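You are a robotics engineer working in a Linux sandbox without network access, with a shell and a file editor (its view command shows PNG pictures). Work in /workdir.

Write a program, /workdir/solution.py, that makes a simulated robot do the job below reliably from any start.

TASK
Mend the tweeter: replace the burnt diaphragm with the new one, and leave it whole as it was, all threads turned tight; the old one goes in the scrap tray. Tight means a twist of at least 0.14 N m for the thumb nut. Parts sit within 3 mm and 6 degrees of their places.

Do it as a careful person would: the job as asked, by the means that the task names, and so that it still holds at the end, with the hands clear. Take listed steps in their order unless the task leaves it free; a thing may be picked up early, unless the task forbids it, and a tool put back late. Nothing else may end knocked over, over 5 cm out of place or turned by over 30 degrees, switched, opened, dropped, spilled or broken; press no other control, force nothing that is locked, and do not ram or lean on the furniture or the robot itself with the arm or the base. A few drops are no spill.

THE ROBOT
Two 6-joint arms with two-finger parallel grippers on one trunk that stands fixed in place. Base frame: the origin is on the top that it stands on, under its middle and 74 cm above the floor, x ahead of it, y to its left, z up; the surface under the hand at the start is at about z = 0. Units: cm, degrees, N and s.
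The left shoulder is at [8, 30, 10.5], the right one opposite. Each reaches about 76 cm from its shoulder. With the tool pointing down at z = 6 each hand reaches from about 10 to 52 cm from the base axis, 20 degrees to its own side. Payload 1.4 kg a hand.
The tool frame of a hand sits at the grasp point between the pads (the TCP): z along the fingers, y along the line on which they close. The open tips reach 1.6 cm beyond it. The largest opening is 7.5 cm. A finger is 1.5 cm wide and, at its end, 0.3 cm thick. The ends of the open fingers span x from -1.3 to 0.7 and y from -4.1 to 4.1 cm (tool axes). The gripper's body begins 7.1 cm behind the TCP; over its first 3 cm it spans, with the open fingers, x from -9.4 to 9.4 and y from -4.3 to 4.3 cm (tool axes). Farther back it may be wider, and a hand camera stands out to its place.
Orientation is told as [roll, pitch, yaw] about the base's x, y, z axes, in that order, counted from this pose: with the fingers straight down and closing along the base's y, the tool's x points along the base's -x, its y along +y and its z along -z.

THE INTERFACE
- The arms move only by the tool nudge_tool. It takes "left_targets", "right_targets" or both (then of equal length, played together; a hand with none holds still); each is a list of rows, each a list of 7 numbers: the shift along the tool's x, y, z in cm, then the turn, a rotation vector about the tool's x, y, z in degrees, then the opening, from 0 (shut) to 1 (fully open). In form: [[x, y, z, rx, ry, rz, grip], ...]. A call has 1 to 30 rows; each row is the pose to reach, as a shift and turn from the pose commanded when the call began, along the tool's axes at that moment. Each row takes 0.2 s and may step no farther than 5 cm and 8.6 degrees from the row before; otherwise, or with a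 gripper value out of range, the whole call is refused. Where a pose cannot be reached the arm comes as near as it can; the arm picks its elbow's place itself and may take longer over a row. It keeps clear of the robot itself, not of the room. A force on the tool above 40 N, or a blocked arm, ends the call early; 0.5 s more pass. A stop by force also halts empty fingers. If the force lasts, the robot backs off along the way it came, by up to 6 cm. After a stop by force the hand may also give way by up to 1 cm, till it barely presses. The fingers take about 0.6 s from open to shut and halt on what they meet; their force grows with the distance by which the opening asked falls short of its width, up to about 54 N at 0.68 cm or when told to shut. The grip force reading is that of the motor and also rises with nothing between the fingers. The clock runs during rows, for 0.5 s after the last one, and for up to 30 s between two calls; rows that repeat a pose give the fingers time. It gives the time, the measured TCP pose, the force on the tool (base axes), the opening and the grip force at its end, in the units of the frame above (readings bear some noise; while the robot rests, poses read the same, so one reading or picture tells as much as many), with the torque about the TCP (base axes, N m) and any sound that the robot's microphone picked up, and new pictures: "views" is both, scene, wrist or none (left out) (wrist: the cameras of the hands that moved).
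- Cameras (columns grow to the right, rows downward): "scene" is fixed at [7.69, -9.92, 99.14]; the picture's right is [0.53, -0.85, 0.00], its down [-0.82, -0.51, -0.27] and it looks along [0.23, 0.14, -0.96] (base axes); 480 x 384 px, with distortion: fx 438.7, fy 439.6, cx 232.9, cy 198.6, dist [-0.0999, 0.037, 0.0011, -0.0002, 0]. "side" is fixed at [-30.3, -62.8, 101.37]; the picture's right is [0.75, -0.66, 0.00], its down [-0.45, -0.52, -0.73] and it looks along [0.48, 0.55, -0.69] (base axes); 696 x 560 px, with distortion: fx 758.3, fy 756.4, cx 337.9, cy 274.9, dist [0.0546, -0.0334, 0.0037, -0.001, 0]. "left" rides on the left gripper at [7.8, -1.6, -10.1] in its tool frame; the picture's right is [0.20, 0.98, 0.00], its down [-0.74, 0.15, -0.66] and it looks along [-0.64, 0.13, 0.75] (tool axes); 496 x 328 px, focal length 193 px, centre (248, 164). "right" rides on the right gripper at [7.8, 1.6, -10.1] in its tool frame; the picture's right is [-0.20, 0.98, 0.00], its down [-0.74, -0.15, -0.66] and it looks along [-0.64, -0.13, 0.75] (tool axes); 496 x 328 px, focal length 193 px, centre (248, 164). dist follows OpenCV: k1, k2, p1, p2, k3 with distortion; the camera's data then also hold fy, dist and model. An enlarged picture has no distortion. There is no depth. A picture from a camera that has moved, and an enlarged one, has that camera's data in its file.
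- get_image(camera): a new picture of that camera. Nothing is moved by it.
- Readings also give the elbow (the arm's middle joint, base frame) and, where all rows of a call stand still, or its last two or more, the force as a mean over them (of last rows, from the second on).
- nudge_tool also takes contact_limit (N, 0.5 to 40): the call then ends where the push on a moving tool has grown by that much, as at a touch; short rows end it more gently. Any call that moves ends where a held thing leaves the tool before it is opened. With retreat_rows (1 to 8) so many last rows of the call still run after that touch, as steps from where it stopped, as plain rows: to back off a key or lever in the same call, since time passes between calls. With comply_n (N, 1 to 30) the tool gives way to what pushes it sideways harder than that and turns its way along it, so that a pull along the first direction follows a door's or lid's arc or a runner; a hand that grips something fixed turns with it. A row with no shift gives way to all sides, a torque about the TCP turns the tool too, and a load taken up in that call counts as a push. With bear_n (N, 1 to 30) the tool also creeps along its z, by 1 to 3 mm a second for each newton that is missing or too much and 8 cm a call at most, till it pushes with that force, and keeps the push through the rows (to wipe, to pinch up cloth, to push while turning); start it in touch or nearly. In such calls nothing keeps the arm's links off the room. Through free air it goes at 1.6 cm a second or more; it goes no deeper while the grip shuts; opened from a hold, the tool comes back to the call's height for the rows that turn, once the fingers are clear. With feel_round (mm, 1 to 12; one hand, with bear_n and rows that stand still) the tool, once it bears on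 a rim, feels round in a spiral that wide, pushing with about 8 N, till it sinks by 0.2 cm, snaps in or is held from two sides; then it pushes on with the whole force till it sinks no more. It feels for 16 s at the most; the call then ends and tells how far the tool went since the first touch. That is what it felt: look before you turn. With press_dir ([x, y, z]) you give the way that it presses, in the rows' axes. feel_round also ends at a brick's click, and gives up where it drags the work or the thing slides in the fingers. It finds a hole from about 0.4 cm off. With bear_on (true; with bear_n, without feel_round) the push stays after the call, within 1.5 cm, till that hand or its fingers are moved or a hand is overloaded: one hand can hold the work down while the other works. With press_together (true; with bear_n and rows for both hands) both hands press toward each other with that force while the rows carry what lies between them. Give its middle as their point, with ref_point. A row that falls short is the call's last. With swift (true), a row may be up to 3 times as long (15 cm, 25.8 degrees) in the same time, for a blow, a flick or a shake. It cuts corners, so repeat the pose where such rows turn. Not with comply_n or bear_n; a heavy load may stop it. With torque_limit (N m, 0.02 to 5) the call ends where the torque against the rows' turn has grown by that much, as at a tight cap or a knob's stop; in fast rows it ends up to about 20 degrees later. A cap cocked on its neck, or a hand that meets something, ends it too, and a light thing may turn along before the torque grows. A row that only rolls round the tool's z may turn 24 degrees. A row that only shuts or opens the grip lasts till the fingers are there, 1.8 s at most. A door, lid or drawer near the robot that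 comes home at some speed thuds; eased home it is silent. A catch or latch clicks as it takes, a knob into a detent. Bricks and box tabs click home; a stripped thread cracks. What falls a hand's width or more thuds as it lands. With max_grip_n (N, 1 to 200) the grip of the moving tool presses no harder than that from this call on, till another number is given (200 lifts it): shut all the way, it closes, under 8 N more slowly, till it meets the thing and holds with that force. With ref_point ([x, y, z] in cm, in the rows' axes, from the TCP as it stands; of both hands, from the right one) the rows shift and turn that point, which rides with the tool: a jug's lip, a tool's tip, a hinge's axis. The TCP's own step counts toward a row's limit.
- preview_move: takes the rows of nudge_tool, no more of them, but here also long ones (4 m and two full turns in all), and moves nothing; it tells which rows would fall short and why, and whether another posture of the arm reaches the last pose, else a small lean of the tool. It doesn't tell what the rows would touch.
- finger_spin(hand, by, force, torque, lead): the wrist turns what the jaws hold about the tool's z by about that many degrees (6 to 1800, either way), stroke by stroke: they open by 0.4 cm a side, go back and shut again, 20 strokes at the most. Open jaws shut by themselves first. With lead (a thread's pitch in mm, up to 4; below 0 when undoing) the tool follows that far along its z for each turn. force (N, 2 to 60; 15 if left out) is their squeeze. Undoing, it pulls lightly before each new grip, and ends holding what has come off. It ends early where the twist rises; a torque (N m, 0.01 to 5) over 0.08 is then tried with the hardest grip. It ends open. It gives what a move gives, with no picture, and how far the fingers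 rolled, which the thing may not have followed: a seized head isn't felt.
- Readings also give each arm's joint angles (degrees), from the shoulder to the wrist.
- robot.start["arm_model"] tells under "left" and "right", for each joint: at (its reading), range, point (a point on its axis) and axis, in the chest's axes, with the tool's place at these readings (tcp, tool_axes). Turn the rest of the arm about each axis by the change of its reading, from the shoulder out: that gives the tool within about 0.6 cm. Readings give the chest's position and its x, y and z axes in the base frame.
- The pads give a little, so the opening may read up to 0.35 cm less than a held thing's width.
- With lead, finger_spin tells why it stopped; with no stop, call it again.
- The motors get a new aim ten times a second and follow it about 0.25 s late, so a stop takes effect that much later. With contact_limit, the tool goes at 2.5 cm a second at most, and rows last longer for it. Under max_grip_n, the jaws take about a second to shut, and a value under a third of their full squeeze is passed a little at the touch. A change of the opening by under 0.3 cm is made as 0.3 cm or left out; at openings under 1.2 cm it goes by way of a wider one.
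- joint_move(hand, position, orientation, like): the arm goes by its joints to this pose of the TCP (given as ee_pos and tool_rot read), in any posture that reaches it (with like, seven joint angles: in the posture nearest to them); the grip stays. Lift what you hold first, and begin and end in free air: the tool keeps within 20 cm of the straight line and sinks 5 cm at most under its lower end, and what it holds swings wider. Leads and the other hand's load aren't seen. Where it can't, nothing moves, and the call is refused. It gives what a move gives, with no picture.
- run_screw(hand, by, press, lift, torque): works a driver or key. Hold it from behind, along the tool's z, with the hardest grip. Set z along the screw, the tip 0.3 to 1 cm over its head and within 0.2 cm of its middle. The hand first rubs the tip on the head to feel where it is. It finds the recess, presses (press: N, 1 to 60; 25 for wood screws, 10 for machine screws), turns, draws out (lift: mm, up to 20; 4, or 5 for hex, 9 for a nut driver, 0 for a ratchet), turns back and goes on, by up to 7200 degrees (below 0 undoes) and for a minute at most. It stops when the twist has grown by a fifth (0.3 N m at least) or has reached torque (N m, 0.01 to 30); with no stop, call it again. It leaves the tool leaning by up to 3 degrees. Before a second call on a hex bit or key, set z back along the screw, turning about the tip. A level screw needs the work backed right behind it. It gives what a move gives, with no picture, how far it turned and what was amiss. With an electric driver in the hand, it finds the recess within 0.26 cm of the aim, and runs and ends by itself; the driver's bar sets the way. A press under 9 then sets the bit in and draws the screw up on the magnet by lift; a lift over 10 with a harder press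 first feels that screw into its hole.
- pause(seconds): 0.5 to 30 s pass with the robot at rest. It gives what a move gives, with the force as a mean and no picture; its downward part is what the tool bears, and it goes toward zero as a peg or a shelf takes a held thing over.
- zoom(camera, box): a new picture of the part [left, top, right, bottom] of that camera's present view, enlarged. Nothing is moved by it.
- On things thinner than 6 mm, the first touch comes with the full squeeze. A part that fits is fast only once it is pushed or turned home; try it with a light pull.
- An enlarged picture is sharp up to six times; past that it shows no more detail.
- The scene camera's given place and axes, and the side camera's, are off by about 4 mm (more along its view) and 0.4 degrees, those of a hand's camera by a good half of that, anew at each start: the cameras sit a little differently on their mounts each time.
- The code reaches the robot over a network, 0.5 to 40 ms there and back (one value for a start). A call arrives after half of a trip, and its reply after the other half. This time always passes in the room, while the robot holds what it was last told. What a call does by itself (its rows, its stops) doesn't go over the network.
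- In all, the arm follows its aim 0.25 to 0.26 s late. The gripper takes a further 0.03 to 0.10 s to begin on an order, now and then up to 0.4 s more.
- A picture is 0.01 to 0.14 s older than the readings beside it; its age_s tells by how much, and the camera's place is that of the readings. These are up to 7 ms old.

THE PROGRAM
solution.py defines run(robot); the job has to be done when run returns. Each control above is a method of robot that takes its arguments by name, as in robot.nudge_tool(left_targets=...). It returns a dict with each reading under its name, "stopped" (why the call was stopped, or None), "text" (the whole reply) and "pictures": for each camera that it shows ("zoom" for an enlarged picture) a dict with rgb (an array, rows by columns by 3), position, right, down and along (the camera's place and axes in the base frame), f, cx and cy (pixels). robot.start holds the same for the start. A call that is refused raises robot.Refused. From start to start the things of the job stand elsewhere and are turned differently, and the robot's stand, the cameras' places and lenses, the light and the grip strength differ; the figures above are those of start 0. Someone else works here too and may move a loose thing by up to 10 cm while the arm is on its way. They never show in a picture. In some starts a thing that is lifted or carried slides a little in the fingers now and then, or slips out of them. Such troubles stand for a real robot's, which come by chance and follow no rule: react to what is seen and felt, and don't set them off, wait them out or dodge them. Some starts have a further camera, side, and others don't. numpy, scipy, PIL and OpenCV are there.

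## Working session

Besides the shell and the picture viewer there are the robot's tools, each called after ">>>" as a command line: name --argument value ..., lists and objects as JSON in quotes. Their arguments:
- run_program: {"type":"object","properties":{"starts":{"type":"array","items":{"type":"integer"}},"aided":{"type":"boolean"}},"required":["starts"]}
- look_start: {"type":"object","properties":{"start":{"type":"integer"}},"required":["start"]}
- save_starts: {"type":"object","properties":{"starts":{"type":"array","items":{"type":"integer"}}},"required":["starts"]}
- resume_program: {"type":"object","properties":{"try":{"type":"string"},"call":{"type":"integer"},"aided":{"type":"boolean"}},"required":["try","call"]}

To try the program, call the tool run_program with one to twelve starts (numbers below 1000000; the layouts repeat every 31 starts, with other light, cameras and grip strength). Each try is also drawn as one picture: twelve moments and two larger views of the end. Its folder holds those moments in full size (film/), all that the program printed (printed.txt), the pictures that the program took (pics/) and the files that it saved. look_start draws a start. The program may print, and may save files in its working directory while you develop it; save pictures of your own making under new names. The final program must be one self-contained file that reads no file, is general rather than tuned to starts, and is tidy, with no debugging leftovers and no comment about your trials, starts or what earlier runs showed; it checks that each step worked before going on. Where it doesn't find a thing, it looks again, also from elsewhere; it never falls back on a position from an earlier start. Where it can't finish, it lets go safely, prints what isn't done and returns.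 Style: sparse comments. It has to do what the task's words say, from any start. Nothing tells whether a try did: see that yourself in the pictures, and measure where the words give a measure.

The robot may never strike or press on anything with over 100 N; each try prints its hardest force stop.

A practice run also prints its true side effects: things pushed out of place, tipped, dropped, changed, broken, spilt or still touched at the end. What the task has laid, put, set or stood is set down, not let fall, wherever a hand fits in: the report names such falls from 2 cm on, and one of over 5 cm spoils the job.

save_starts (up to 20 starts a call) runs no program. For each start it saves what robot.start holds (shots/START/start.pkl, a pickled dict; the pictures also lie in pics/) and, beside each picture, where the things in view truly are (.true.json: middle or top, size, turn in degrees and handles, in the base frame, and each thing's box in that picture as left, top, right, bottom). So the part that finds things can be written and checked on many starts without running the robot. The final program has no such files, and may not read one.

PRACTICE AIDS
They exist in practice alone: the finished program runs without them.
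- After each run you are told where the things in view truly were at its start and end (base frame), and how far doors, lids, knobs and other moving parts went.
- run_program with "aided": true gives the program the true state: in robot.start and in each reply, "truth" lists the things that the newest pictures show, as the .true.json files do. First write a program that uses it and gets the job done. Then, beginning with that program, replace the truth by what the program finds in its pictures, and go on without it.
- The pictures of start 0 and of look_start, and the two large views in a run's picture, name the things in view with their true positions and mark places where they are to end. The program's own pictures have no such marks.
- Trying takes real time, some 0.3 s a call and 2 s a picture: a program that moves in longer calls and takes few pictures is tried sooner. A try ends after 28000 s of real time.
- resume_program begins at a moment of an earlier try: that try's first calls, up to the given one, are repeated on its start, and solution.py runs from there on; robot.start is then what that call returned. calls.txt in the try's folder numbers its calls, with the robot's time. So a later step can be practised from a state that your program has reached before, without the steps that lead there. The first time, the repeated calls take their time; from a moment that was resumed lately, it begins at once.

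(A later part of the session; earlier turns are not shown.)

```bash
cd /workdir; cat src/a_geo.py src/dev.py src/b_vis.py
```

```text
"""Replace the burnt diaphragm of a horn tweeter. Units: cm, degrees, N."""
import cv2
import numpy as np


class Trouble(Exception):
    """A step that cannot be completed."""


# ---------------------------------------------------------------- poses

def turn(vec):
    return cv2.Rodrigues(np.radians(np.asarray(vec, float)))[0]


def angles(R):
    axis = np.array([R[2, 1] - R[1, 2], R[0, 2] - R[2, 0], R[1, 0] - R[0, 1]]) / 2
    sin, cos = np.linalg.norm(axis), (np.trace(R) - 1) / 2
    if sin < 1e-6 and cos < 0:
        return np.degrees(cv2.Rodrigues(R)[0].ravel())
    return np.degrees(axis * np.arctan2(sin, cos) / max(sin, 1e-12))


def pose(p=(0, 0, 0), R=None):
    T = np.eye(4)
    T[:3, 3] = p
    if R is not None:
        T[:3, :3] = R
    return T


def inv(T):
    return pose(-T[:3, :3].T @ T[:3, 3], T[:3, :3].T)


def apply(T, points):
    return np.asarray(points, float) @ T[:3, :3].T + T[:3, 3]


def between(A, B):
    """Shift and turn from pose A to pose B, in the outer frame's axes."""
    return np.r_[B[:3, 3] - A[:3, 3], angles(B[:3, :3] @ A[:3, :3].T)]


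def moved(T, step):
    step = np.asarray(step, float)
    return pose(T[:3, 3] + step[:3], turn(step[3:]) @ T[:3, :3] if len(step) > 3 else T[:3, :3])


def raised(T, rise):
    return moved(T, [0, 0, rise])


def upright(p, yaw=0.0):
    return pose(p, turn([0, 0, yaw]))


def downward(yaw, lean=0.0):
    """Tool axes with the fingers down, leant forward about the closing line."""
    return turn([0, 0, yaw]) @ turn([0, -lean, 0]) @ np.diag([-1.0, 1, -1])


def yaw_of(T):
    return np.degrees(np.arctan2(-T[0, 1], T[1, 1]))


def heading_of(T):
    return np.degrees(np.arctan2(T[1, 0] - T[0, 1], T[0, 0] + T[1, 1]))


def tilt_of(T):
    return np.degrees(np.arccos(np.clip(T[2, 2], -1, 1)))


def wrap(angle, period=360.0):
    return (angle + period / 2) % period - period / 2


def length(v):
    return float(np.linalg.norm(v))


class Chain:
    """The joints of one arm."""

    USED = [0, 1, 3, 4, 5, 6]

    def __init__(self, start, side):
        model = start['arm_model'][side]
        chest = pose(start['chest position'], np.array(start['chest axes']).T)
        self.home = np.array(model['at'])[self.USED]
        self.limits = np.array(model['range'])[self.USED]
        self.points = apply(chest, model['point'])[self.USED]
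        axes = np.array(model['axis'])[self.USED] @ chest[:3, :3].T
        self.axes = axes / np.linalg.norm(axes, axis=1, keepdims=True)
        self.tool = chest @ pose(model['tcp'], turn(angles(np.array(model['tool_axes']).T)))
        self.foot = self.points[0, :2]

    def forward(self, q):
        """Tool pose, and its change for each degree of each joint."""
        T, axes, points = np.eye(4), [], []
        for axis, point, angle in zip(self.axes, self.points, q - self.home):
            axes.append(T[:3, :3] @ axis)
            points.append(apply(T, point))
            R = turn(axis * angle)
            T = T @ pose(point - R @ point, R)
        T = T @ self.tool
        axes = np.array(axes)
        return T, np.c_[np.radians(np.cross(axes, T[:3, 3] - np.array(points))), axes].T

    def solve(self, T):
        q = self.home.copy()
        dx, dy = T[:2, 3] - self.foot
        bearing = np.degrees(np.arctan2(dy, dx))
        q[0] = bearing * np.sign(self.axes[0, 2])
        q[5] = wrap(yaw_of(T) - bearing) * np.sign(self.axes[5, 2])
        for _ in range(25):
            now, J = self.forward(q)
            miss = between(now, T)
            if length(miss) < 0.01:
                return q
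            step = np.linalg.solve(J.T @ J + 1e-4 * np.eye(6), J.T @ miss)
            q = q + step * min(1, 20 / np.abs(step).max())
        return None

    def slack(self, q):
        """Degrees left to the nearest joint stop or to a stretched elbow."""
        if q is None:
            return -99.0
        return min((q - self.limits[:, 0]).min(), (self.limits[:, 1] - q).min(), (q[2] - 25) / 2)
import pickle, time, os
np.set_printoptions(precision=2, suppress=True, linewidth=220)
_LOG=[None]; _N=[0]; _T=[0.0]; _C=[0]
def log(*a):
    if _LOG[0] is None: _LOG[0]=open('log.txt','a')
    print('[%d %.0fs]'%(_C[0],_T[0]),*[('%.2f'%x if isinstance(x,(float,np.floating)) else x) for x in a],file=_LOG[0],flush=True)
def dev_call(rig,name,args):
    o=rig.state; _T[0]=o['time']
    sd=args.get('hand') or ('left' if 'left_targets' in args else 'right')
    known=('time','left_ee','left_tool','left_force','left_ft','left_finger','left_grip','left_joint a','left_elbow','right_ee','right_tool','right_force','right_ft','right_finger','right_grip','right_joint a','right_elbow','chest','left joints allow','right joints allow')
    extra=[l for l in o['text'].split('\n') if not l.startswith(known)]
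    a={k:v for k,v in args.items() if k not in ('views','hand') and 'targets' not in k}
    r=args.get(sd+'_targets')
    log('    .',name[:6],sd[0],'' if r is None else '%d>%s'%(len(r),np.array(r[-1])),a or '','p',np.array(o[sd+'_ee_pos']),np.array(o[sd+'_tool_rot']),'F',o[sd+'_force'],'Tz',o[sd+'_ft_torque'][2],'gap',o[sd+'_finger_gap'],o[sd+'_gripper_force'],'q',o[sd+'_joint angles'][4],o[sd+'_joint angles'][6],o['stopped'] or '',' | '.join(extra))
def snap(view,name,*data):
    im=view.rgb[:,:,::-1].copy(); im[(cv2.morphologyEx(view.hidden,cv2.MORPH_GRADIENT,np.ones((2,2)))>0)]=(255,0,255)
    L=getattr(view,'last',None)
    if L:
        for p,g in zip(L['uv'],L['good']): cv2.circle(im,tuple(int(x) for x in np.clip(p,-1e4,1e4)*16),14,(0,255,0) if g else (0,0,255),-1,cv2.LINE_AA,4)
    _N[0]+=1; fn='s%03d_%s'%(_N[0],name); cv2.imwrite(fn+'.jpg',im)
    if data:
        d=dict(view.__dict__); d.pop('image'); pickle.dump((d,data),open(fn+'.pkl','wb'))
    return fn
class Counted:
    def __init__(s,r): s._r=r; s.start=r.start; s.Refused=r.Refused
    def __getattr__(s,n):
        f=getattr(s._r,n)
        def g(**k):
            _C[0]+=1; return f(**k)
        return g
def truth(rig,*names,cams=('scene','side')):
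    out=[]
    for c in cams:
        if c not in rig.lenses: continue
        for t in rig.robot.get_image(camera=c).get('truth',[]):
            if 'centre' in t and any(n in t['name'] for n in names):
                x=(t['name'],t['centre'],t['yaw'],t['tilt'])
                if x not in out: out.append(x)
    log('TRUTH',out); return out
def side_shot(rig,p,r,name):
    for c in ('scene','side'):
        if c in rig.lenses:
            X=apply(inv(rig.lenses[c].pose),p); snap(rig.enlarge(c,[X-[r,r,0],X+[r,r,0]]),name+c)
def checkpoint(job,tag):
    rig=job.rig; r=rig.robot; rig.robot=None; st=rig.state; rig.state=None
    for v in rig.lenses.values(): v.image=None; v.rgb=None; v.hidden=None
    for a in job.arms.values(): a.state=None
    flat=lambda o,skip:{k:v for k,v in o.__dict__.items() if k not in skip}
    d=dict(job=flat(job,('rig','arms','main','active')),roles={k:getattr(job,k).side for k in ('main','active') if getattr(job,k,None)},lenses={k:v.__dict__ for k,v in rig.lenses.items()},
           arms={k:dict(flat(a,('rig','chain')),chain=a.chain.__dict__) for k,a in job.arms.items()},n=_C[0],pics=_N[0])
    open_=open('cp_%s_%d.pkl'%(tag,_C[0]),'wb'); Pick(open_).dump(d); open_.close(); rig.robot=r; rig.state=st; log('R checkpoint',tag,_C[0])
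def restore(robot,blob):
    import base64
    import io; d=Unpick(io.BytesIO(base64.b64decode(blob))).load()
    def mk(c,dd): o=c.__new__(c); o.__dict__.update(dd); return o
    rig=mk(Rig,dict(robot=Counted(robot),state=robot.start,lenses={k:mk(View,v) for k,v in d['lenses'].items()}))
    job=mk(Job,d['job']); job.rig=rig
    job.arms={k:mk(Arm,dict(a,rig=rig,chain=mk(Chain,a['chain']))) for k,a in d['arms'].items()}
    for k,v in d.get('roles',{}).items(): setattr(job,k,job.arms[v])
    _C[0]=d['n']; _N[0]=d['pics']; rig.call('pause',seconds=.5)
    return job
class Pick(pickle.Pickler):
    def persistent_id(s,o):
        if isinstance(o,type) and o.__name__ in globals() and o.__module__==Pick.__module__: return o.__name__
        for n in ('DIAPHRAGM','NUT','COVER'):
            if o is globals().get(n): return n
class Unpick(pickle.Unpickler):
    def persistent_load(s,n): return globals()[n]


# ---------------------------------------------------------------- shapes
# A shape is a list of upright cylinders: x, y, radius, bottom, top, material.

BLUE, BRASS, RED, PLATE, IRON, STEEL, COPPER, SOOT = range(8)
BOARD_Z, PLATE_Z, BOSS_Z, STUD_Z = 1.1, 6.7, 8.9, 10.0
STUDS = np.array([[4.6 * np.cos(a), 4.6 * np.sin(a), 0] for a in np.radians([0, 120, 240])])


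def drum(radius, bottom, top, material, bevel=0.0, at=(0, 0, 0)):
    x, y, z = at
    rows = [[x, y, radius, z + bottom + bevel, z + top - bevel, material]]
    if bevel:
        rows.append([x, y, radius - bevel, z + bottom, z + top, material])
    return rows


def lifted(shape, at):
    x, y, z = at
    return (np.array(shape) + [x, y, 0, z, z, 0]).tolist()


NUT = drum(0.98, 0.45, 1.4, BRASS, 0.05) + drum(0.65, 0, 0.5, BRASS) + drum(0.3, -0.003, 1.403, SOOT)
COVER = (drum(3.825, -0.1, 2.25, BLUE, 0.1) + drum(1.5, 2.2, 3.6, BLUE, 0.1)
         + [row for stud in STUDS for row in drum(0.925, -0.05, 2.2, BLUE, 0.05, stud)])
MAGNET = drum(5.565, PLATE_Z - 0.02, PLATE_Z, PLATE) + drum(5.62, 5.9, 6.6, IRON) + drum(5.88, 3.95, 6.0, IRON, 0.1)
POSTS = [row for stud in STUDS for row in drum(0.22, PLATE_Z, STUD_Z, STEEL, 0, stud)]
SEAT = drum(2.35, PLATE_Z, PLATE_Z + 0.003, SOOT)
BURNT = drum(2.87, 0, 0.89, RED) + drum(2.15, -0.6, 0.1, COPPER) + drum(1.0, 0.5, 1.3, RED)
FRESH = BURNT[:2] + drum(2.2, 0.8, 0.893, STEEL) + drum(1.0, 0.5, 1.3, STEEL)
TRAY = np.array([12.5, 10.5])
TRAY_FLOOR, TRAY_RIM = 0.4, 2.6
FINGER_EDGES = [((0.57, 0.67, -0.6), (0.57, 0.33, 1.3), 14), ((0.55, 0.25, 1.6), (0.46, 0.02, 1.6), 4),
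                ((0.46, 0, 1.5), (-0.51, 0, 1.5), 8), ((-0.51, 0, 1.5), (-2.74, 0, -1), 10)]
FINGER_SLICES = [(1.6, -0.5, 0.57, 0.3), (-0.7, -2.5, 0.6, 0.7), (-5.6, -7.0, 1.3, 2.8)]
TIP = 1.6


# ---------------------------------------------------------------- vision

CELL = 0.25
GRID = np.dstack(np.mgrid[6:62:CELL, -54:54:CELL])


def tint(image, material):
    """How much each colour looks like that material's."""
    def excess(a, b):
        return (image[..., a] - image[..., b]) / (image[..., a] + image[..., b] + 20)

    if material == RED:
        return excess(0, 1) - excess(1, 2)
    return excess(2, 0) if material == BLUE else excess(1, 2)


def around(point, radius, height=1.0):
    a = np.linspace(0, 2 * np.pi, 8, endpoint=False)
    return np.asarray(point) + [(radius * np.cos(k), radius * np.sin(k), z) for k in a for z in (-height, height)]


def sample(image, uv, mode=cv2.INTER_LINEAR):
    uv = uv.astype(np.float32)
    return cv2.remap(image, uv[..., 0], uv[..., 1], mode, borderMode=cv2.BORDER_REPLICATE)


def cast(shape, origin, rays):
    """Depth and material (-1 for none) of what each ray meets first."""
    ox, oy = origin[0] - shape[:, 0], origin[1] - shape[:, 1]
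    a = (rays[:, :2] ** 2).sum(1, keepdims=True) + 1e-12
    b = rays[:, :1] * ox + rays[:, 1:2] * oy
    disc = b * b - a * (ox * ox + oy * oy - shape[:, 2] ** 2)
    root = np.sqrt(np.maximum(disc, 0))
    dz = np.where(np.abs(rays[:, 2:]) < 1e-9, 1e-9, rays[:, 2:])
    low, high = (shape[:, 3] - origin[2]) / dz, (shape[:, 4] - origin[2]) / dz
    enter = np.maximum((-b - root) / a, np.minimum(low, high))
    leave = np.minimum((-b + root) / a, np.maximum(low, high))
    depth = np.where((disc > 0) & (enter < leave) & (enter > 0), enter, np.inf)
    first, depth = depth.argmin(1), depth.min(1)
    return depth, np.where(np.isfinite(depth), shape[first, 5], -1).astype(int)


class View:
    """One picture. Poses of shapes are given in the camera's frame."""

    def __init__(self, picture):
        self.rgb = picture['rgb']
        self.size = np.array(self.rgb.shape[1::-1])
        self.f = np.array([picture['f'], picture.get('fy', picture['f'])])
        self.centre = np.array([picture['cx'], picture['cy']]) - 0.5
        self.dist = picture.get('dist')
        axes = np.array([picture['right'], picture['down'], picture['along']], float).T
        u, _, vt = np.linalg.svd(axes)
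        self.pose = pose(picture['position'], u @ vt)
        self.image = cv2.GaussianBlur(self.rgb.astype(np.float32), (0, 0), 0.9)
        self.hidden = np.zeros(self.rgb.shape[:2], np.uint8)

    def pixels(self, points):
        xy = points[..., :2] / np.maximum(points[..., 2:], 0.5)
        if self.dist is not None:
            k1, k2, p1, p2, k3 = self.dist
            x, y = xy[..., 0], xy[..., 1]
            r2 = np.minimum(x * x + y * y, 2.0)
            gain = 1 + r2 * (k1 + r2 * (k2 + r2 * k3))
            xy = np.stack([x * gain + 2 * p1 * x * y + p2 * (r2 + 2 * x * x),
                           y * gain + 2 * p2 * x * y + p1 * (r2 + 2 * y * y)], -1)
        return xy * self.f + self.centre

    def rays(self, uv):
        return np.c_[(uv - self.centre) / self.f, np.ones(len(uv))]

    def shows(self, uv, border=3):
        inside = ((uv >= border) & (uv < self.size - 1 - border)).all(-1)
        col, row = np.moveaxis(np.clip(uv, 0, self.size - 1).astype(int), -1, 0)
        return inside & (self.hidden[row, col] == 0)

    def hide(self, points, grow):
        patch = np.zeros_like(self.hidden)
        hull = cv2.convexHull(np.int32(np.clip(self.pixels(points), -20000, 20000)))
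        cv2.fillConvexPoly(patch, hull, 1)
        cv2.polylines(patch, [hull], True, 1, max(1, int(2 * grow * self.f[0] / 13)))
        self.hidden |= patch

    def hide_shape(self, shape, T, grow=0.15):
        a = np.linspace(0, 2 * np.pi, 25)
        for x, y, r, bottom, top, _ in shape:
            ring = np.c_[x + r * np.cos(a), y + r * np.sin(a)]
            self.hide(apply(T, np.r_[np.c_[ring, 0 * a + bottom], np.c_[ring, 0 * a + top]]), grow)

    def outline(self, shape, T, spacing=5):
        """Points of the shape where the material changes as seen from here."""
        eye = inv(T)[:3, 3]
        points, tangents, materials = [], [], []
        for x, y, r, bottom, top, material in shape:
            far = length(eye - [x, y, top])
            density = self.f[0] / far / spacing
            a = np.linspace(0, 2 * np.pi, int(np.clip(2 * np.pi * r * density, 8, 200)), endpoint=False)
            for z in (bottom, top):
                points.append(np.c_[x + r * np.cos(a), y + r * np.sin(a), 0 * a + z])
                tangents.append(np.c_[-np.sin(a), np.cos(a), 0 * a])
            aside = np.hypot(eye[0] - x, eye[1] - y)
            n = int((top - bottom) * density * aside / far) if aside > 1.05 * r else 0
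            for sign in (-1, 1) if n else ():
                a = np.arctan2(eye[1] - y, eye[0] - x) + sign * np.arccos(r / aside)
                z = bottom + (np.arange(n) + 0.5) / n * (top - bottom)
                points.append(np.c_[0 * z + x + r * np.cos(a), 0 * z + y + r * np.sin(a), z])
                tangents.append(np.tile([0, 0, 1.0], (n, 1)))
            materials += [int(material)] * (sum(map(len, points)) - len(materials))
        P, along, own = np.vstack(points), np.vstack(tangents), np.array(materials)
        X = apply(T, P)
        keep = self.shows(self.pixels(X)) & (X[:, 2] > 1)
        P, along, own, X = P[keep], along[keep], own[keep], X[keep]
        uv = self.pixels(X)
        along = self.pixels(apply(T, P + 0.001 * along)) - uv
        N = along[:, ::-1] * [1, -1] / (np.linalg.norm(along, axis=1, keepdims=True) + 1e-12)
        (da, ma), (db, mb), (_, ma2), (_, mb2) = [
            cast(shape, eye, self.rays(uv + d * N) @ T[:3, :3]) for d in (0.1, -0.1, 2.5, -2.5)]
        flip = (ma == own) & (mb != own)
        N[flip] *= -1
        inner, outer = np.where(flip, ma, mb), np.where(flip, mb, ma)
        near, behind = np.where(flip, da, db), np.where(flip, db, da)
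        keep = ((inner == own) & (outer != own) & (ma == ma2) & (mb == mb2)
                & (np.abs(near - X[:, 2]) < 0.8) & (behind > X[:, 2] - 0.05))
        return P[keep], uv[keep], N[keep], own[keep], outer[keep]

    def edges(self, uv, N, own, outer, reach):
        """Offset along each normal to the likeliest edge, and whether there is one."""
        steps = np.arange(-reach - 3, reach + 4.0)
        line = uv[:, None] + steps[:, None] * N[:, None]
        across = (N[:, ::-1] * [1, -1])[:, None]
        profile = sum(sample(self.image, line + k * across) for k in (-1.5, 0, 1.5)) / 3
        a, b = (profile[:, :-6] + profile[:, 1:-5]) / 2, (profile[:, 5:-1] + profile[:, 6:]) / 2
        ratio = np.log((a + 20) / (b + 20))
        score = 0.15 * np.linalg.norm(ratio, axis=2) + 0.6 * ratio.std(2)
        for material in (RED, BRASS, BLUE):
            drop = tint(a, material) - tint(b, material)
            score = np.where((own == material)[:, None], drop, np.where((outer == material)[:, None], -drop, score))
        score = (np.minimum(score, 0.25) + 0.05 * score) * self.shows(line[:, 3:-3], 2)
        rows = np.arange(len(uv))
        best = (score * (1 - 0.3 * (steps[3:-3] / reach) ** 2)).argmax(1)
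        change = a[rows, best] - b[rows, best]
        slope = np.maximum(((profile[:, :-1] - profile[:, 1:]) * change[:, None]).sum(2), 0)
        window = best[:, None] + np.arange(6)
        weight = slope[rows[:, None], window] ** 2 + 1e-9
        return (weight * (steps[window] + 0.5)).sum(1) / weight.sum(1), score[rows, best] > 0.05

    def fit(self, shape, T, spread, reaches, pivot=(0, 0, 0), prior=None):
        """Pose at which the shape's outline lies on the picture's edges, and the share that does.

        spread: how far it may be from the prior, along and about the shape's axes.
        """
        shape = np.array(shape) - [pivot[0], pivot[1], 0, pivot[2], pivot[2], 0]
        prior = (T if prior is None else prior) @ pose(pivot)
        T = T @ pose(pivot)
        stiffness = 3 / np.asarray(spread, float) ** 2
        share = 0.0
        for reach in reaches:
            P, uv, N, own, outer = self.outline(shape, T)
            if len(P) < 12:
                return T @ inv(pose(pivot)), 0.0
            offset, found = self.edges(uv, N, own, outer, reach)
            coloured = (own <= RED) | ((outer >= 0) & (outer <= RED))
            trust = found * np.where(coloured, 1, 0.2 if reach > 5 else 0.6)
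            goal = uv + offset[:, None] * N
            for k in range(4):
                X = apply(T, P)
                miss = ((goal - self.pixels(X)) * N).sum(1)
                g = (np.c_[N, -(N * X[:, :2]).sum(1) / X[:, 2]] * self.f[0] / X[:, 2:]) @ T[:3, :3]
                J = np.c_[g, np.radians(np.cross(P, g))]
                weight = trust / (max(0.7, reach / 3 * 0.8 ** k) ** 2 + miss ** 2)
                back = between(np.eye(4), inv(T) @ prior)
                step = np.linalg.solve(J.T @ (weight[:, None] * J) + np.diag(stiffness),
                                       J.T @ (weight * miss) + stiffness * back)
                T = T @ pose(step[:3], turn(step[3:]))
            share = (found & (np.abs(miss) < 1.8)).mean()
            self.last=dict(uv=self.pixels(apply(T,P)),good=found & (np.abs(miss) < 1.8),miss=miss,found=found,own=own,P=P)  #DEV
        return T @ inv(pose(pivot)), share

    def colour_map(self, material):
        level, gain = {BLUE: (-0.025, 12), BRASS: (0.3, 10), RED: (0.06, 15)}[material]
        return np.clip((tint(self.image, material) - level) * gain, -1, 1) * (self.hidden == 0)

    def slide(self, shape, T, material, reach, pivot=(0, 0, 0), cell=4):
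        """The pose shifted across the view to where the shape covers most of its colour."""
        depth = apply(T, pivot)[2]
        n = int(min(reach * self.f[0] / depth, 300) / cell)
        cols, rows = self.size // cell
        y, x = np.mgrid[-n:rows + n, -n:cols + n]
        rays = self.rays(np.c_[x.ravel(), y.ravel()] * cell + (cell - 1) / 2) @ T[:3, :3]
        stencil = cast(np.array(shape), inv(T)[:3, 3], rays)[1].reshape(x.shape) == material
        colour = cv2.resize(np.float32(self.colour_map(material)), (cols, rows), interpolation=cv2.INTER_AREA)
        score = cv2.matchTemplate(np.float32(stencil), colour, cv2.TM_CCORR)
        row, col = np.unravel_index(score.argmax(), score.shape)
        return moved(T, np.array([n - col, n - row, 0]) * cell * depth / self.f[0])

    def match(self, shape, guesses, material, reach, spread, pivot, slack=0.5):
        """The best fit, in the base's frame, from poses that are known to within reach at their height."""
        results, eye, camera = [], self.pose[:3, 3], inv(self.pose)
        for guess in guesses:
            middle = apply(guess, pivot)
            ray = apply(self.pose @ self.slide(shape, camera @ guess, material, reach, pivot), pivot) - eye
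            T = camera @ moved(guess, eye + ray * (middle[2] - eye[2]) / min(ray[2], -1) - middle)
            reaches = np.geomspace(np.clip(slack * self.f[0] / length(ray), 6, 30), 3, 7).round().astype(int)
            results.append(self.fit(shape, T, spread, reaches, pivot))
        T, share = max(results, key=lambda result: result[1])
        self.fit(shape, T, [.001] * 6, (3,), pivot)  #DEV
        return self.pose @ T, share

    def from_above(self, z):
        """The picture laid on the bench's grid at this height, and the cells that it shows."""
        X = apply(inv(self.pose), np.dstack([GRID, np.full(GRID.shape[:2], z)]))
        uv = self.pixels(X)
        return sample(self.image, uv), self.shows(uv) & (X[..., 2] > 2)

    def patches(self, material, z, stencils, least):
        """Contrast, place and stencil's number of each patch that stands out in this colour, best first."""
        image, shown = self.from_above(z)
        shown = np.float32(shown)
        values = np.clip(tint(image, material), -0.3, 0.45) * shown
        scores = []
        for stencil in stencils:
            means, enough = [], True
            for area in np.float32(stencil):
                count = cv2.filter2D(shown, -1, area, borderType=cv2.BORDER_CONSTANT)
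                means.append(cv2.filter2D(values, -1, area, borderType=cv2.BORDER_CONSTANT) / np.maximum(count, 1))
                enough = enough & (count > 0.4 * area.sum())
            scores.append((means[0] - means[1]) * enough)
        which, score, found = np.argmax(scores, 0), np.max(scores, 0), []
        while score.max() > least and len(found) < 5:
            cell = np.unravel_index(score.argmax(), score.shape)
            found.append((score[cell], np.r_[GRID[cell], z], which[cell]))
            score[np.linalg.norm(GRID - GRID[cell], axis=2) < len(stencils[0][0]) * CELL / 2] = 0
        return found


def cells(reach):
    steps = np.arange(-int(reach / CELL), int(reach / CELL) + 1) * CELL
    return np.meshgrid(steps, steps, indexing='ij')


def round_stencil(inner, outer, margin):
    """The cells of a ring, and those around it."""
    r = np.hypot(*cells(outer + margin + 1.2))
    return (r >= inner) & (r <= outer), (r > outer + margin) & (r < outer + margin + 1.2)


def tray_stencil(heading):
    x, y = cells(10.5)
    cos, sin = np.cos(np.radians(heading)), np.sin(np.radians(heading))
    out = np.maximum(np.abs(x * cos + y * sin) - TRAY[0] / 2, np.abs(y * cos - x * sin) - TRAY[1] / 2)
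    return (out < 0) & (out > -2.5), (out > 0) & (out < 2)
```

```bash
cd /workdir; cat src/c_arm.py src/d_move.py
```

```text
# ---------------------------------------------------------------- arms

MOUNTS = {'left': pose([7.83, -1.62, -10.07], turn([-34.345, -27.975, 74.704])),
          'right': pose([7.82, 1.62, -10.07], turn([-29.494, -36.257, 96.824]))}
OPEN = 7.5


class Rig:
    """The robot with its latest readings."""

    def __init__(self, robot):
        self.robot = robot
        self.state = robot.start
        self.lenses = {name: View(picture) for name, picture in robot.start['pictures'].items()}

    def call(self, name, **args):
        self.state = getattr(self.robot, name)(**args)
        dev_call(self, name, args)  #DEV
        return self.state

    def picture(self, camera):
        return View(self.robot.get_image(camera=camera)['pictures'][camera])

    def enlarge(self, camera, points):
        """An enlarged picture that holds these points of the camera's frame."""
        lens = self.lenses[camera]
        uv = np.clip(lens.pixels(np.asarray(points, float)), 0, lens.size)
        size = lens.size * np.clip(((uv.max(0) - uv.min(0)) / lens.size).max(), 1 / 6, 0.98)
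        corner = np.clip((uv.max(0) + uv.min(0) - size) / 2, 0, lens.size - size)
        box = [int(k) for k in (*corner, *(corner + size))]
        return View(self.robot.zoom(camera=camera, box=box)['pictures']['zoom'])


class Arm:
    """One arm. Its poses are true ones: the readings, corrected by what its camera has seen."""

    def __init__(self, rig, side):
        self.rig, self.side = rig, side
        self.chain = Chain(rig.robot.start, side)
        self.mount = MOUNTS[side]
        self.state, self.reading = None, None
        self.bias = (rig.lenses[side].pose @ inv(self.mount))[:3, 3] - self.value('ee_pos')
        self.opening = OPEN
        self.sightings = []
        self.error = np.zeros(9)
        self.rest = np.zeros(6)
        self.calibrated = False

    def value(self, name):
        return np.array(self.rig.state[f'{self.side}_{name}'], float)

    @property
    def gap(self):
        return float(self.value('finger_gap'))

    @property
    def joints(self):
        return self.value('joint angles')[Chain.USED]

    @property
    def read(self):
        if self.state is not self.rig.state:
            roll, pitch, yaw = self.value('tool_rot')
            R = turn([0, 0, yaw]) @ turn([0, pitch, 0]) @ turn([roll, 0, 0]) @ downward(0)
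            self.state, self.reading = self.rig.state, pose(self.value('ee_pos') + self.bias, R)
        return self.reading

    def modelled(self, q, error):
        """True minus read pose, from the joints' zero errors and a shift of the arm's foot."""
        miss = between(self.chain.forward(q)[0], self.chain.forward(q + error[:6])[0])
        return miss + np.r_[error[6:], 0, 0, 0]

    def offset(self, q):
        miss = self.modelled(q, self.error)
        if self.sightings:
            apart = (q - self.sightings[-1][0]) / [15, 15, 15, 20, 20, 70]
            miss = miss + self.rest * np.exp(-apart @ apart)
        return miss

    @property
    def pose(self):
        return moved(self.read, self.offset(self.joints))

    @property
    def eye(self):
        return self.pose @ self.mount

    def learn(self, true):
        """Take in a true pose that was seen at the present readings."""
        q, miss = self.joints, between(self.read, true)
        self.sightings = [s for s in self.sightings if np.abs(s[0] - q).max() > 4] + [(q, miss)]
        weight = 1 / np.array([0.1, 0.1, 0.1, 0.35, 0.35, 0.3])
        for _ in range(2):
            rows = [np.diag(1 / np.array([1.5, 1.2, 1.2, 2.5, 2.5, 3, 0.6, 0.6, 0.4]))]
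            sides = [-rows[0] @ self.error]
            for at, seen in self.sightings:
                J = self.chain.forward(at + self.error[:6])[1]
                rows.append(weight[:, None] * np.c_[J, np.eye(6)[:, :3]])
                sides.append(weight * (seen - self.modelled(at, self.error)))
            self.error = self.error + np.linalg.lstsq(np.vstack(rows), np.concatenate(sides), rcond=None)[0]
        self.rest = miss - self.modelled(q, self.error)

    def joints_for(self, T):
        q = self.chain.solve(moved(T, -self.error[6:]))
        return None if q is None else q - self.error[:6]

    def slack(self, T):
        return self.chain.slack(self.joints_for(T))

    def pose_for(self, q):
        return moved(self.chain.forward(q + self.error[:6])[0], self.error[6:])

    def reading_for(self, T):
        q = self.joints_for(T)
        return moved(T, -self.offset(self.joints if q is None else q))

    def bearing(self, point):
        dx, dy = point[:2] - self.chain.foot
        return np.degrees(np.arctan2(dy, dx))

    def play(self, steps, openings=(), **options):
        """Rows of shift and turn in the base's axes, from where the hand is. Tells what stopped them."""
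        R, rows = self.read[:3, :3], []
        for k, step in enumerate(steps):
            self.opening = openings[k] if k < len(openings) else self.opening
            rows.append([*map(float, np.r_[step[:3] @ R, step[3:] @ R]), float(self.opening / OPEN)])
        return self.rig.call('nudge_tool', views='none', **{f'{self.side}_targets': rows}, **options)['stopped']

    def follow(self, path, openings=(), **options):
        """Along these poses, the first of which is taken to be the present one."""
        readings = [self.reading_for(T) for T in path]
        return self.play([between(readings[0], T) for T in readings[1:]], openings, **options)

    def shift(self, step, pace=2.0, **options):
        step = np.r_[step, np.zeros(6 - len(step))]
        rows = int(max(length(step[:3]) / pace, length(step[3:]) / 8)) + 1
        parts = (rows - 1) // 20 + 1
        for _ in range(parts):
            n = -(-rows // parts)
            if self.play([step / parts * k / n for k in range(1, n + 1)], **options):
                break
        return self.rig.state['stopped']

    def settle(self, goal, within=0.08, turned=0.6, tries=5, pace=2.0):
        """Straight to a pose, corrected until the hand rests there."""
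        for _ in range(tries):
            miss = between(self.pose, goal)
            if length(miss[:3]) < within and length(miss[3:]) < turned:
                return True
            if self.shift(miss, pace):
                return False
        return length(between(self.pose, goal)[:3]) < within + 0.15

    def press(self, force, rows=3, **options):
        """Straight down until the hand bears with this force."""
        down = [float(k) for k in -self.pose[2, :3]]
        return self.play([np.zeros(6)] * rows, bear_n=force, press_dir=down, **options)

    def fingers(self, opening, **options):
        self.play([np.zeros(6)] * 2, [opening], **options)
        return self.gap

    def look(self, points=None, grow=0.12):
        """A picture of these points, the fingers marked as hiding what lies behind them."""
        view = (self.rig.picture(self.side) if points is None
                else self.rig.enlarge(self.side, apply(inv(self.eye), points)))
        self.state, self.reading = self.rig.state, view.pose @ inv(MOUNTS[self.side])
        for sign in (-1, 1):
            slices = [[(x, sign * (self.gap / 2 + y), z) for x in (far, near) for y in (0, thick)]
                      for z, far, near, thick in FINGER_SLICES]
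            for a, b in zip(slices, slices[1:]):
                view.hide(apply(inv(self.mount), a + b), grow)
        view.pose = self.eye
        return view

    def find_fingertips(self):
        """Correct the camera's place on the hand by the outlines of the open fingers."""
        to_camera = inv(MOUNTS[self.side])
        points = np.vstack([np.linspace(a, b, n + 2)[1:-1] for a, b, n in FINGER_EDGES]) + [0, self.gap / 2, 0]
        along = np.vstack([np.tile(np.subtract(b, a), (n, 1)) for a, b, n in FINGER_EDGES])
        fingers, shifts = [], []
        for sign in (-1, 1):
            X = apply(to_camera, points * [1, sign, 1])
            view = self.rig.enlarge(self.side, np.r_[X + 0.6, X - 0.6])
            uv = view.pixels(X)
            N = view.pixels(X + 0.001 * (along * [1, sign, 1]) @ to_camera[:3, :3].T) - uv
            N = sign * N[:, ::-1] * [-1, 1] / np.linalg.norm(N, axis=1, keepdims=True)
            bright = np.log(view.image.max(2) + 10)
            slope = np.dstack([cv2.Sobel(bright, cv2.CV_32F, 1, 0), cv2.Sobel(bright, cv2.CV_32F, 0, 1)]) / 8
            grid = np.mgrid[-70:71:2, -70:71:2].reshape(2, -1).T
            rise = (sample(cv2.GaussianBlur(slope, (0, 0), 2), uv[:, None] + grid) * N[:, None]).sum(2)
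            score = np.clip(rise, -0.03, 0.03).sum(0)
            shifts.append((score.max(), grid[score.argmax()] * X[:, 2].mean() / view.f[0]))
            fingers.append((view, X, N, slope))
        shift = np.r_[max(shifts, key=lambda s: s[0])[1], 0]
        for reach in (20, 14, 9, 5, 3, 3):
            steps = np.arange(-reach, reach + 0.1, 0.25)
            rows, misses, found = [], [], []
            for view, X, N, slope in fingers:
                X = X + shift
                rise = (sample(slope, view.pixels(X)[:, None] + steps[:, None] * N[:, None]) * N[:, None]).sum(2)
                rows.append(np.c_[N, -(N * X[:, :2]).sum(1) / X[:, 2]] * view.f[0] / X[:, 2:])
                misses.append(steps[rise.argmax(1)])
                found.append(rise.max(1) > 0.015)
            J, miss, found = np.vstack(rows), np.concatenate(misses), np.concatenate(found)
            step = np.zeros(3)
            for _ in range(5):
                weight = found / (max(0.7, reach / 4) ** 2 + (miss - J @ step) ** 2)
                step = np.linalg.solve(J.T @ (weight[:, None] * J) + np.eye(3), J.T @ (weight * miss))
            shift += step
        share = (found & (np.abs(miss) < 1.5)).reshape(2, -1).mean(1).min()
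        log('tips', self.side, shift, share)  #DEV
        if share > 0.6 and length(shift) < 1.3:
            self.mount = inv(moved(to_camera, shift))
            self.calibrated = True
        return self.calibrated


# ---------------------------------------------------------------- room to move

def block(x, y, z, spacing):
    axes = [np.linspace(a, b, int((b - a) / spacing) + 2) for a, b in (x, y, z)]
    grid = np.stack(np.meshgrid(*axes), -1).reshape(-1, 3)
    return grid[((grid == grid.min(0)) | (grid == grid.max(0))).any(1)]


def finger_points():
    points = []
    for a, b, n in zip(FINGER_SLICES, FINGER_SLICES[1:], (7, 9)):
        for z, far, near, thick in np.linspace(a, b, n):
            points += [(x, y, z) for x in np.linspace(far, near, 7) for y in (0, thick)]
    return np.array(points)


FINGER = finger_points()
BODY = np.r_[block((-9.4, 1.5), (-4.5, 4.5), (-13, -5.6), 2), block((6, 9.5), (-3.3, 3.3), (-12, -8.3), 1.7)]


def hand_points(gap):
    finger = FINGER + [0, gap / 2, 0]
    return np.r_[finger, finger * [1, -1, 1], BODY]


def shape_points(shape):
    a = np.linspace(0, 2 * np.pi, 16, endpoint=False)
    return np.array([(x + r * np.cos(k), y + r * np.sin(k), z)
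                     for x, y, r, bottom, top, _ in shape for z in (bottom, top) for k in a])


def distance(points, drums):
    """Least distance from the points to these upright cylinders."""
    aside = np.hypot(points[:, :1] - drums[:, 0], points[:, 1:2] - drums[:, 1]) - drums[:, 2]
    above = points[:, 2:] - drums[:, 4]
    return float(np.where((aside > 0) & (above > 0), np.hypot(aside, above), np.maximum(aside, above)).min())


def placed(shape, T):
    """The shape's cylinders where it stands, kept upright."""
    shape = np.array(shape, float)
    top = apply(T, shape[:, [0, 1, 4]])
    rise = shape[:, 2] * np.hypot(T[2, 0], T[2, 1])
    return np.c_[top[:, :2], shape[:, 2], shape[:, 3] + T[2, 3], top[:, 2] + rise, shape[:, 5]]


def raised(T, rise):
    return moved(T, [0, 0, rise])


def within_reach(arm, T):
    """The pose, leant outward as far as the arm needs."""
    out = np.radians(arm.bearing(T[:3, 3]))
    for lean in range(0, 45, 3):
        leant = moved(T, [0, 0, 0, lean * np.sin(out), -lean * np.cos(out), 0])
        if arm.slack(leant) > 2:
            return leant
    return None


def line(A, B, pace):
    step = between(A, B)
    n = int(max(length(step[:3]) / pace, length(step[3:]) / 7.5)) + 1
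    return [moved(A, step * k / n) for k in range(1, n + 1)]


def route(arm, goal, room, pace):
    """Poses to the goal by the lowest way on which room(pose) stays large enough."""
    start = arm.pose
    margin = min(1.5, room(start) - 0.05, room(goal) - 0.05)
    for height in np.arange(min(start[2, 3], goal[2, 3]), 32, 1.5):
        a, b = [T if T[2, 3] >= height else within_reach(arm, raised(T, height - T[2, 3])) for T in (start, goal)]
        if a is None or b is None:
            continue
        qa, qb = arm.joints_for(a), arm.joints_for(b)
        if qa is None or qb is None:
            continue
        knots = [start] + [arm.pose_for(q) for q in np.linspace(qa, qb, len(line(a, b, 0.8 * pace)) + 1)] + [goal]
        path = [start] + [T for A, B in zip(knots, knots[1:])
                          if length(between(A, B)) > 0.05 for T in line(A, B, pace)]
        if all(room(T) >= margin for T in path):
            return path
    return None
```

```bash
cd /workdir; cat src/f_parts.py src/g_hands.py exp/bench0.py
```

```text
# ---------------------------------------------------------------- parts

PITCH, THREAD = 0.08, 0.5


class Part:
    """A loose part. Its frame lies in the face on which it sits on the tweeter."""

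    def __init__(self, name, shape, material, width, spread, force, tips, grip, foot=0.0):
        self.name, self.shape, self.material = name, shape, material
        self.width, self.spread, self.force = width, spread, force
        self.tips, self.grip, self.foot = tips, grip, foot
        self.points = shape_points(shape)
        self.radius = np.hypot(*self.points[:, :2].T).max()
        self.pivot = (0, 0, self.points[:, 2].max() * 0.6)
        self.pose = self.home = self.held = None
        self.mounted = False

    def grasp(self, T, yaw, lean):
        """Tool pose that holds the part standing at T, the fingers' lowest corner at its mark."""
        cos, sin = np.cos(np.radians(lean)), np.sin(np.radians(lean))
        R = T[:3, :3] @ downward(yaw - yaw_of(pose(R=T[:3, :3] @ downward(0))), lean)
        inside = [-0.05, 0, TIP - (self.grip - self.tips - 0.6 * sin) / cos]
        return pose(apply(T, [0, 0, self.grip]) - R @ inside, R)


def thumb_nut(k):
    return Part(f'thumb nut {k + 1}', NUT, BRASS, 1.8, 3.2, 30, tips=0.36, grip=0.95)


def diaphragm(name):
    return Part(name, DIAPHRAGM, RED, 5.6, 6.9, 20, tips=0.15, grip=0.6, foot=0.6)


def back_cover():
    return Part('back cover', COVER, BLUE, 3.0, 4.8, 45, tips=2.5, grip=3.15)


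# ---------------------------------------------------------------- handling

class Hands(Bench):
    """Taking parts up, carrying them and setting them down."""

    def travel(self, arm, goal, part=None, pace=3.0):
        load = None if part is None else apply(part.held, part.points)
        path = route(arm, goal, self.room(arm.gap, load), pace)
        if path is None:
            raise Trouble('no free way for the hand')
        log('travel', arm.side, len(path), goal[:3, 3], max(T[2, 3] for T in path))  #DEV
        for k in range(0, len(path) - 1, 20):
            stopped = arm.follow(path[k:k + 21])
            if part is not None and not self.holds(arm, part):
                raise Lost(part)
            if stopped:
                raise Trouble(f'the hand was stopped: {stopped}')

    def holds(self, arm, part):
        return abs(arm.gap - part.width) < 0.45

    def merit(self, arm, part, T, G, rise):
        """How well the hand is placed at G, on a part that stands at T; None if it cannot be."""
        slack = min(arm.slack(G), arm.slack(raised(G, rise)) + 1)
        if slack < 2.5:
            return None
        room = self.room(part.spread, skip=part, floor=T[2, 3] + part.tips)
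        clear = min(room(raised(G, h)) for h in (0, 1.5, 3))
        if clear < 0.25:
            return None
        roll = wrap(yaw_of(G) - arm.bearing(G[:3, 3]))
        return 4 * np.sqrt(min(clear, 2.0)) + 0.15 * min(slack, 8) - abs(roll) / 60

    def stance(self, arm, part, T, lean, rise, yaws=None):
        yaws = arm.bearing(T[:3, 3]) + np.arange(-90, 91, 7.5) if yaws is None else yaws
        merits = [(self.merit(arm, part, T, part.grasp(T, yaw, lean), rise), yaw) for yaw in yaws]
        return max([m for m in merits if m[0] is not None], default=None)

    def plan(self, part, goal, arms, leans=(10, 15, 20, 25, 30)):
        """Arm, lean and yaws with which the part is best taken from where it is to the goal."""
        plans = []
        rise = 4.2 if part is self.cover else 2.0
        for arm in arms:
            for lean in leans:
                ends = [(T, rise if T[2, 3] > 5 else 2.5) for T in (part.pose, goal)]
                first, second = [self.stance(arm, part, T, lean, h) for T, h in ends]
                if first and second:
                    merit = first[0] + second[0] - lean / 15 + (arm is self.main)
                    plans.append((merit, arm, lean, first[1], second[1]))
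        if not plans:
            raise Trouble(f'no hand can take the {part.name} there')
        return max(plans, key=lambda plan: plan[0])[1:]

    def in_hand(self, arm, part, loose=False):
        """Correct the part's place in the hand from a picture."""
        T = arm.pose @ part.held
        view = arm.look(apply(T, part.points * [1.15, 1.15, 1]))
        seen, share = view.fit(part.shape, inv(arm.mount) @ part.held, [0.15, 0.15, 0.15, 3, 3, 3],
                               (18, 12, 8, 5, 3, 3), part.pivot)
        held = arm.mount @ seen
        log('R inhand', part.name, share, between(part.held @ pose(part.pivot), held @ pose(part.pivot)), snap(view, 'held', part.name, arm.mount, part.held))  #DEV
        if share > 0.5:
            part.held = held
        return share > 0.5

    def take(self, arm, part, yaw, lean, rise):
        """Close on the part and lift it."""
        self.wake(arm)
        arm.fingers(part.spread)
        self.travel(arm, raised(part.grasp(part.pose, yaw, lean), 2.8))
        for height in (1.3, 0.0):
            self.sight(arm) if part.mounted else self.examine(arm, part)
            arm.settle(raised(part.grasp(part.pose, yaw, lean), height), 0.1 + height / 8, 0.7, pace=1)
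        if not part.mounted:
            self.examine(arm, part)
        arm.fingers(0, max_grip_n=part.force)
        log('R took', part.name, arm.gap, between(part.grasp(part.pose, yaw, lean), arm.pose))  #DEV
        part.held, part.pose, part.mounted = inv(arm.pose) @ part.pose, None, False
        self.in_hand(arm, part)
        arm.shift([0, 0, rise], pace=0.6)
        self.in_hand(arm, part)

    def lower(self, arm, part, T, above=0.6):
        """Bring the held part to rest at T; how far above it the part came to rest."""
        G = T @ inv(part.held)
        arm.settle(raised(G, above), 0.15, 1.0)
        arm.press(3, 8)
        log('R pressed', part.name, between(G, arm.pose))  #DEV
        arm.shift([0, 0, -0.4])
        log('R pushed', part.name, between(G, arm.pose), arm.value('force'))  #DEV
        arm.shift([0, 0, 0.3])
        return arm.pose[2, 3] - G[2, 3]

    def let_go(self, arm, part, T, spread=None):
        arm.fingers(spread or part.spread)
        part.pose, part.held = T, None
        arm.shift([0, 0, 2.5], pace=1.3)

    def enter(self, arm, part, T, depth):
        """Slide the held part straight down into its place T, which it enters that far above."""
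        for attempt in range(5):
            for k in range(2):
                arm.settle(raised(T @ inv(part.held), depth + 0.3), 0.06 if k else 0.2, 0.4 if k else 1.0, 6 if k else 2)
                self.sight(arm, part)
                self.in_hand(arm, part)
            G = T @ inv(part.held)
            arm.settle(raised(G, depth + 0.25), 0.05, 0.4, 6)
            log('R above', part.name, between(raised(T, depth), arm.pose @ part.held))  #DEV
            truth(self.rig, part.name[:8], cams=[arm.side])  #DEV
            arm.shift([0, 0, -0.8], pace=0.2)
            miss = between(raised(T, depth), arm.pose @ part.held)
            log('R enter', part.name, miss, arm.value('force'))  #DEV
            truth(self.rig, part.name[:8], cams=[arm.side])  #DEV
            if miss[2] < -0.3:
                return True
            arm.press(6, 3, feel_round=3)
            miss = between(raised(T, depth), arm.pose @ part.held)
            log('R felt', part.name, miss, arm.value('force'), self.rig.state['stopped'])  #DEV
            if miss[2] < -0.3:
                return True
        return False
class Lost(Trouble): pass
def cube(c,r,h=None): 
    h=r if h is None else h
    return np.array(c)+[[r*np.cos(a),r*np.sin(a),z] for a in np.arange(8)*.785 for z in (-h,h)]
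class Bench:
    def shape(self):
        covered=self.cover.mounted
        shape=MAGNET+[r for r,n in zip(POSTS,self.nuts) if not n.mounted]
        for p in self.parts:
            if p.mounted and not (covered and p.shape is DIAPHRAGM): shape=shape+lifted(p.shape,(inv(self.W)@p.pose)[:3,3])
        return shape
    def obstacles(self,skip=None):
        return np.vstack([placed(MAGNET+POSTS,self.W)]+[placed(p.shape,p.pose) for p in self.parts if p.pose is not None and p is not skip]+self.fixtures)
    def room(self,gap,load=None,skip=None,floor=None):
        drums=self.obstacles(skip); cloud=hand_points(gap); low=drums[:0]
        if load is not None: cloud=np.r_[cloud,load]
        if floor is not None: drums,low=drums[drums[:,4]>floor-.05],drums[drums[:,4]<=floor-.05]
        def room(T):
            P=apply(T,cloud); B=P if floor is None else P[-len(BODY):]
            d=min(distance(P,drums),B[:,2].min()-BOARD_Z,(self.W[0,3]+16+0.3*P[:,2]-P[:,0]).min())
            return min(d,distance(B,low)) if len(low) else d
        return room
    def wake(self,arm):
        if arm is not self.active:
            o=self.active; self.travel(o,pose([26,o.chain.foot[1]*1.2,20],downward(np.sign(o.chain.foot[1])*15,15)))
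            self.active=arm
        if not arm.sightings:
            arm.find_fingertips()
            self.travel(arm,within_reach(arm,pose(self.W[:3,3]+[0,0,16],downward(arm.bearing(self.W[:3,3]),15))))
            self.sight(arm,first=True); self.sight(arm)
    def sight(self,arm,held=None,first=False):
        W=self.W; shape=self.shape()
        v=arm.look(apply(W,cube([0,0,8],8 if first else 6.3,2)))
        if held: v.hide_shape(held.shape,inv(arm.mount)@held.held)
        T=inv(v.pose)@W
        if first: T=v.slide(shape,T,BLUE if self.cover.mounted else RED,3,(0,0,8))
        T,q=v.fit(shape,T,[2,2,2,6,6,6] if first else [.1,.1,.1,.3,.3,.3] if held else [.3,.3,.3,1,1,1],(30,24,20,16,12,9,7,4,3) if first else (10,7,4,3),(0,0,8))
        true=W@inv(T)@inv(arm.mount); log('R sight',q,between(arm.pose,true),snap(v,'tw',T,shape))
        if q>.5: arm.learn(true)
    def examine(self,arm,part):
        v=arm.look(cube(apply(part.pose,part.pivot),part.radius+1,1))
        T=v.slide(part.shape,inv(v.pose)@part.pose,part.material,1.0,part.pivot)
        T,q=v.fit(part.shape,T,[1,1,.3,1,1,5],(16,10,6,4,3),part.pivot)
        T=v.pose@T; log('R exam',part.name,q,between(part.pose,T),snap(v,'ex',part.name,part.pose))
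        if q>.5: part.pose=T if tilt_of(T)>4 else upright(T[:3,3],yaw_of(T@pose(R=downward(0))))
def convert(job,robot):
    t=job.things; W=job.W
    job.nuts=[thumb_nut(k) for k in range(3)]; job.cover=back_cover(); job.old=diaphragm('burnt diaphragm'); job.new=diaphragm('new diaphragm')
    job.parts=job.nuts+[job.cover,job.old,job.new]
    T=truth(job.rig,'cover','tray'); 
    for k,n in enumerate(job.nuts): n.pose=t['nut%d'%k][1]; n.home=W@pose(STUDS[k]+[0,0,BOSS_Z])
    job.cover.pose=upright(t['cover'][1][:3,3],[x for x in T if 'cover' in x[0]][0][2]+90)
    job.cover.home=job.old.home=job.new.home=job.old.pose=W@pose([0,0,PLATE_Z]); job.old.mounted=True
    job.new.pose=raised(t['new'][1],.6)
    job.tray=upright(raised(t['tray'][1],.4)[:3,3],[x for x in T if 'tray' in x[0]][0][2])
    rim=[(x,y) for x in np.linspace(-5.9,5.9,13) for y in (-4.9,4.9)]+[(x,y) for y in np.linspace(-4.9,4.9,11) for x in (-5.9,5.9)]
    job.fixtures=[placed(*t['ring']),placed([[x,y,.45,0,2.2,0] for x,y in rim],job.tray)]
    job.main=job.active=[a for a in job.arms.values() if a.sightings][0]
```

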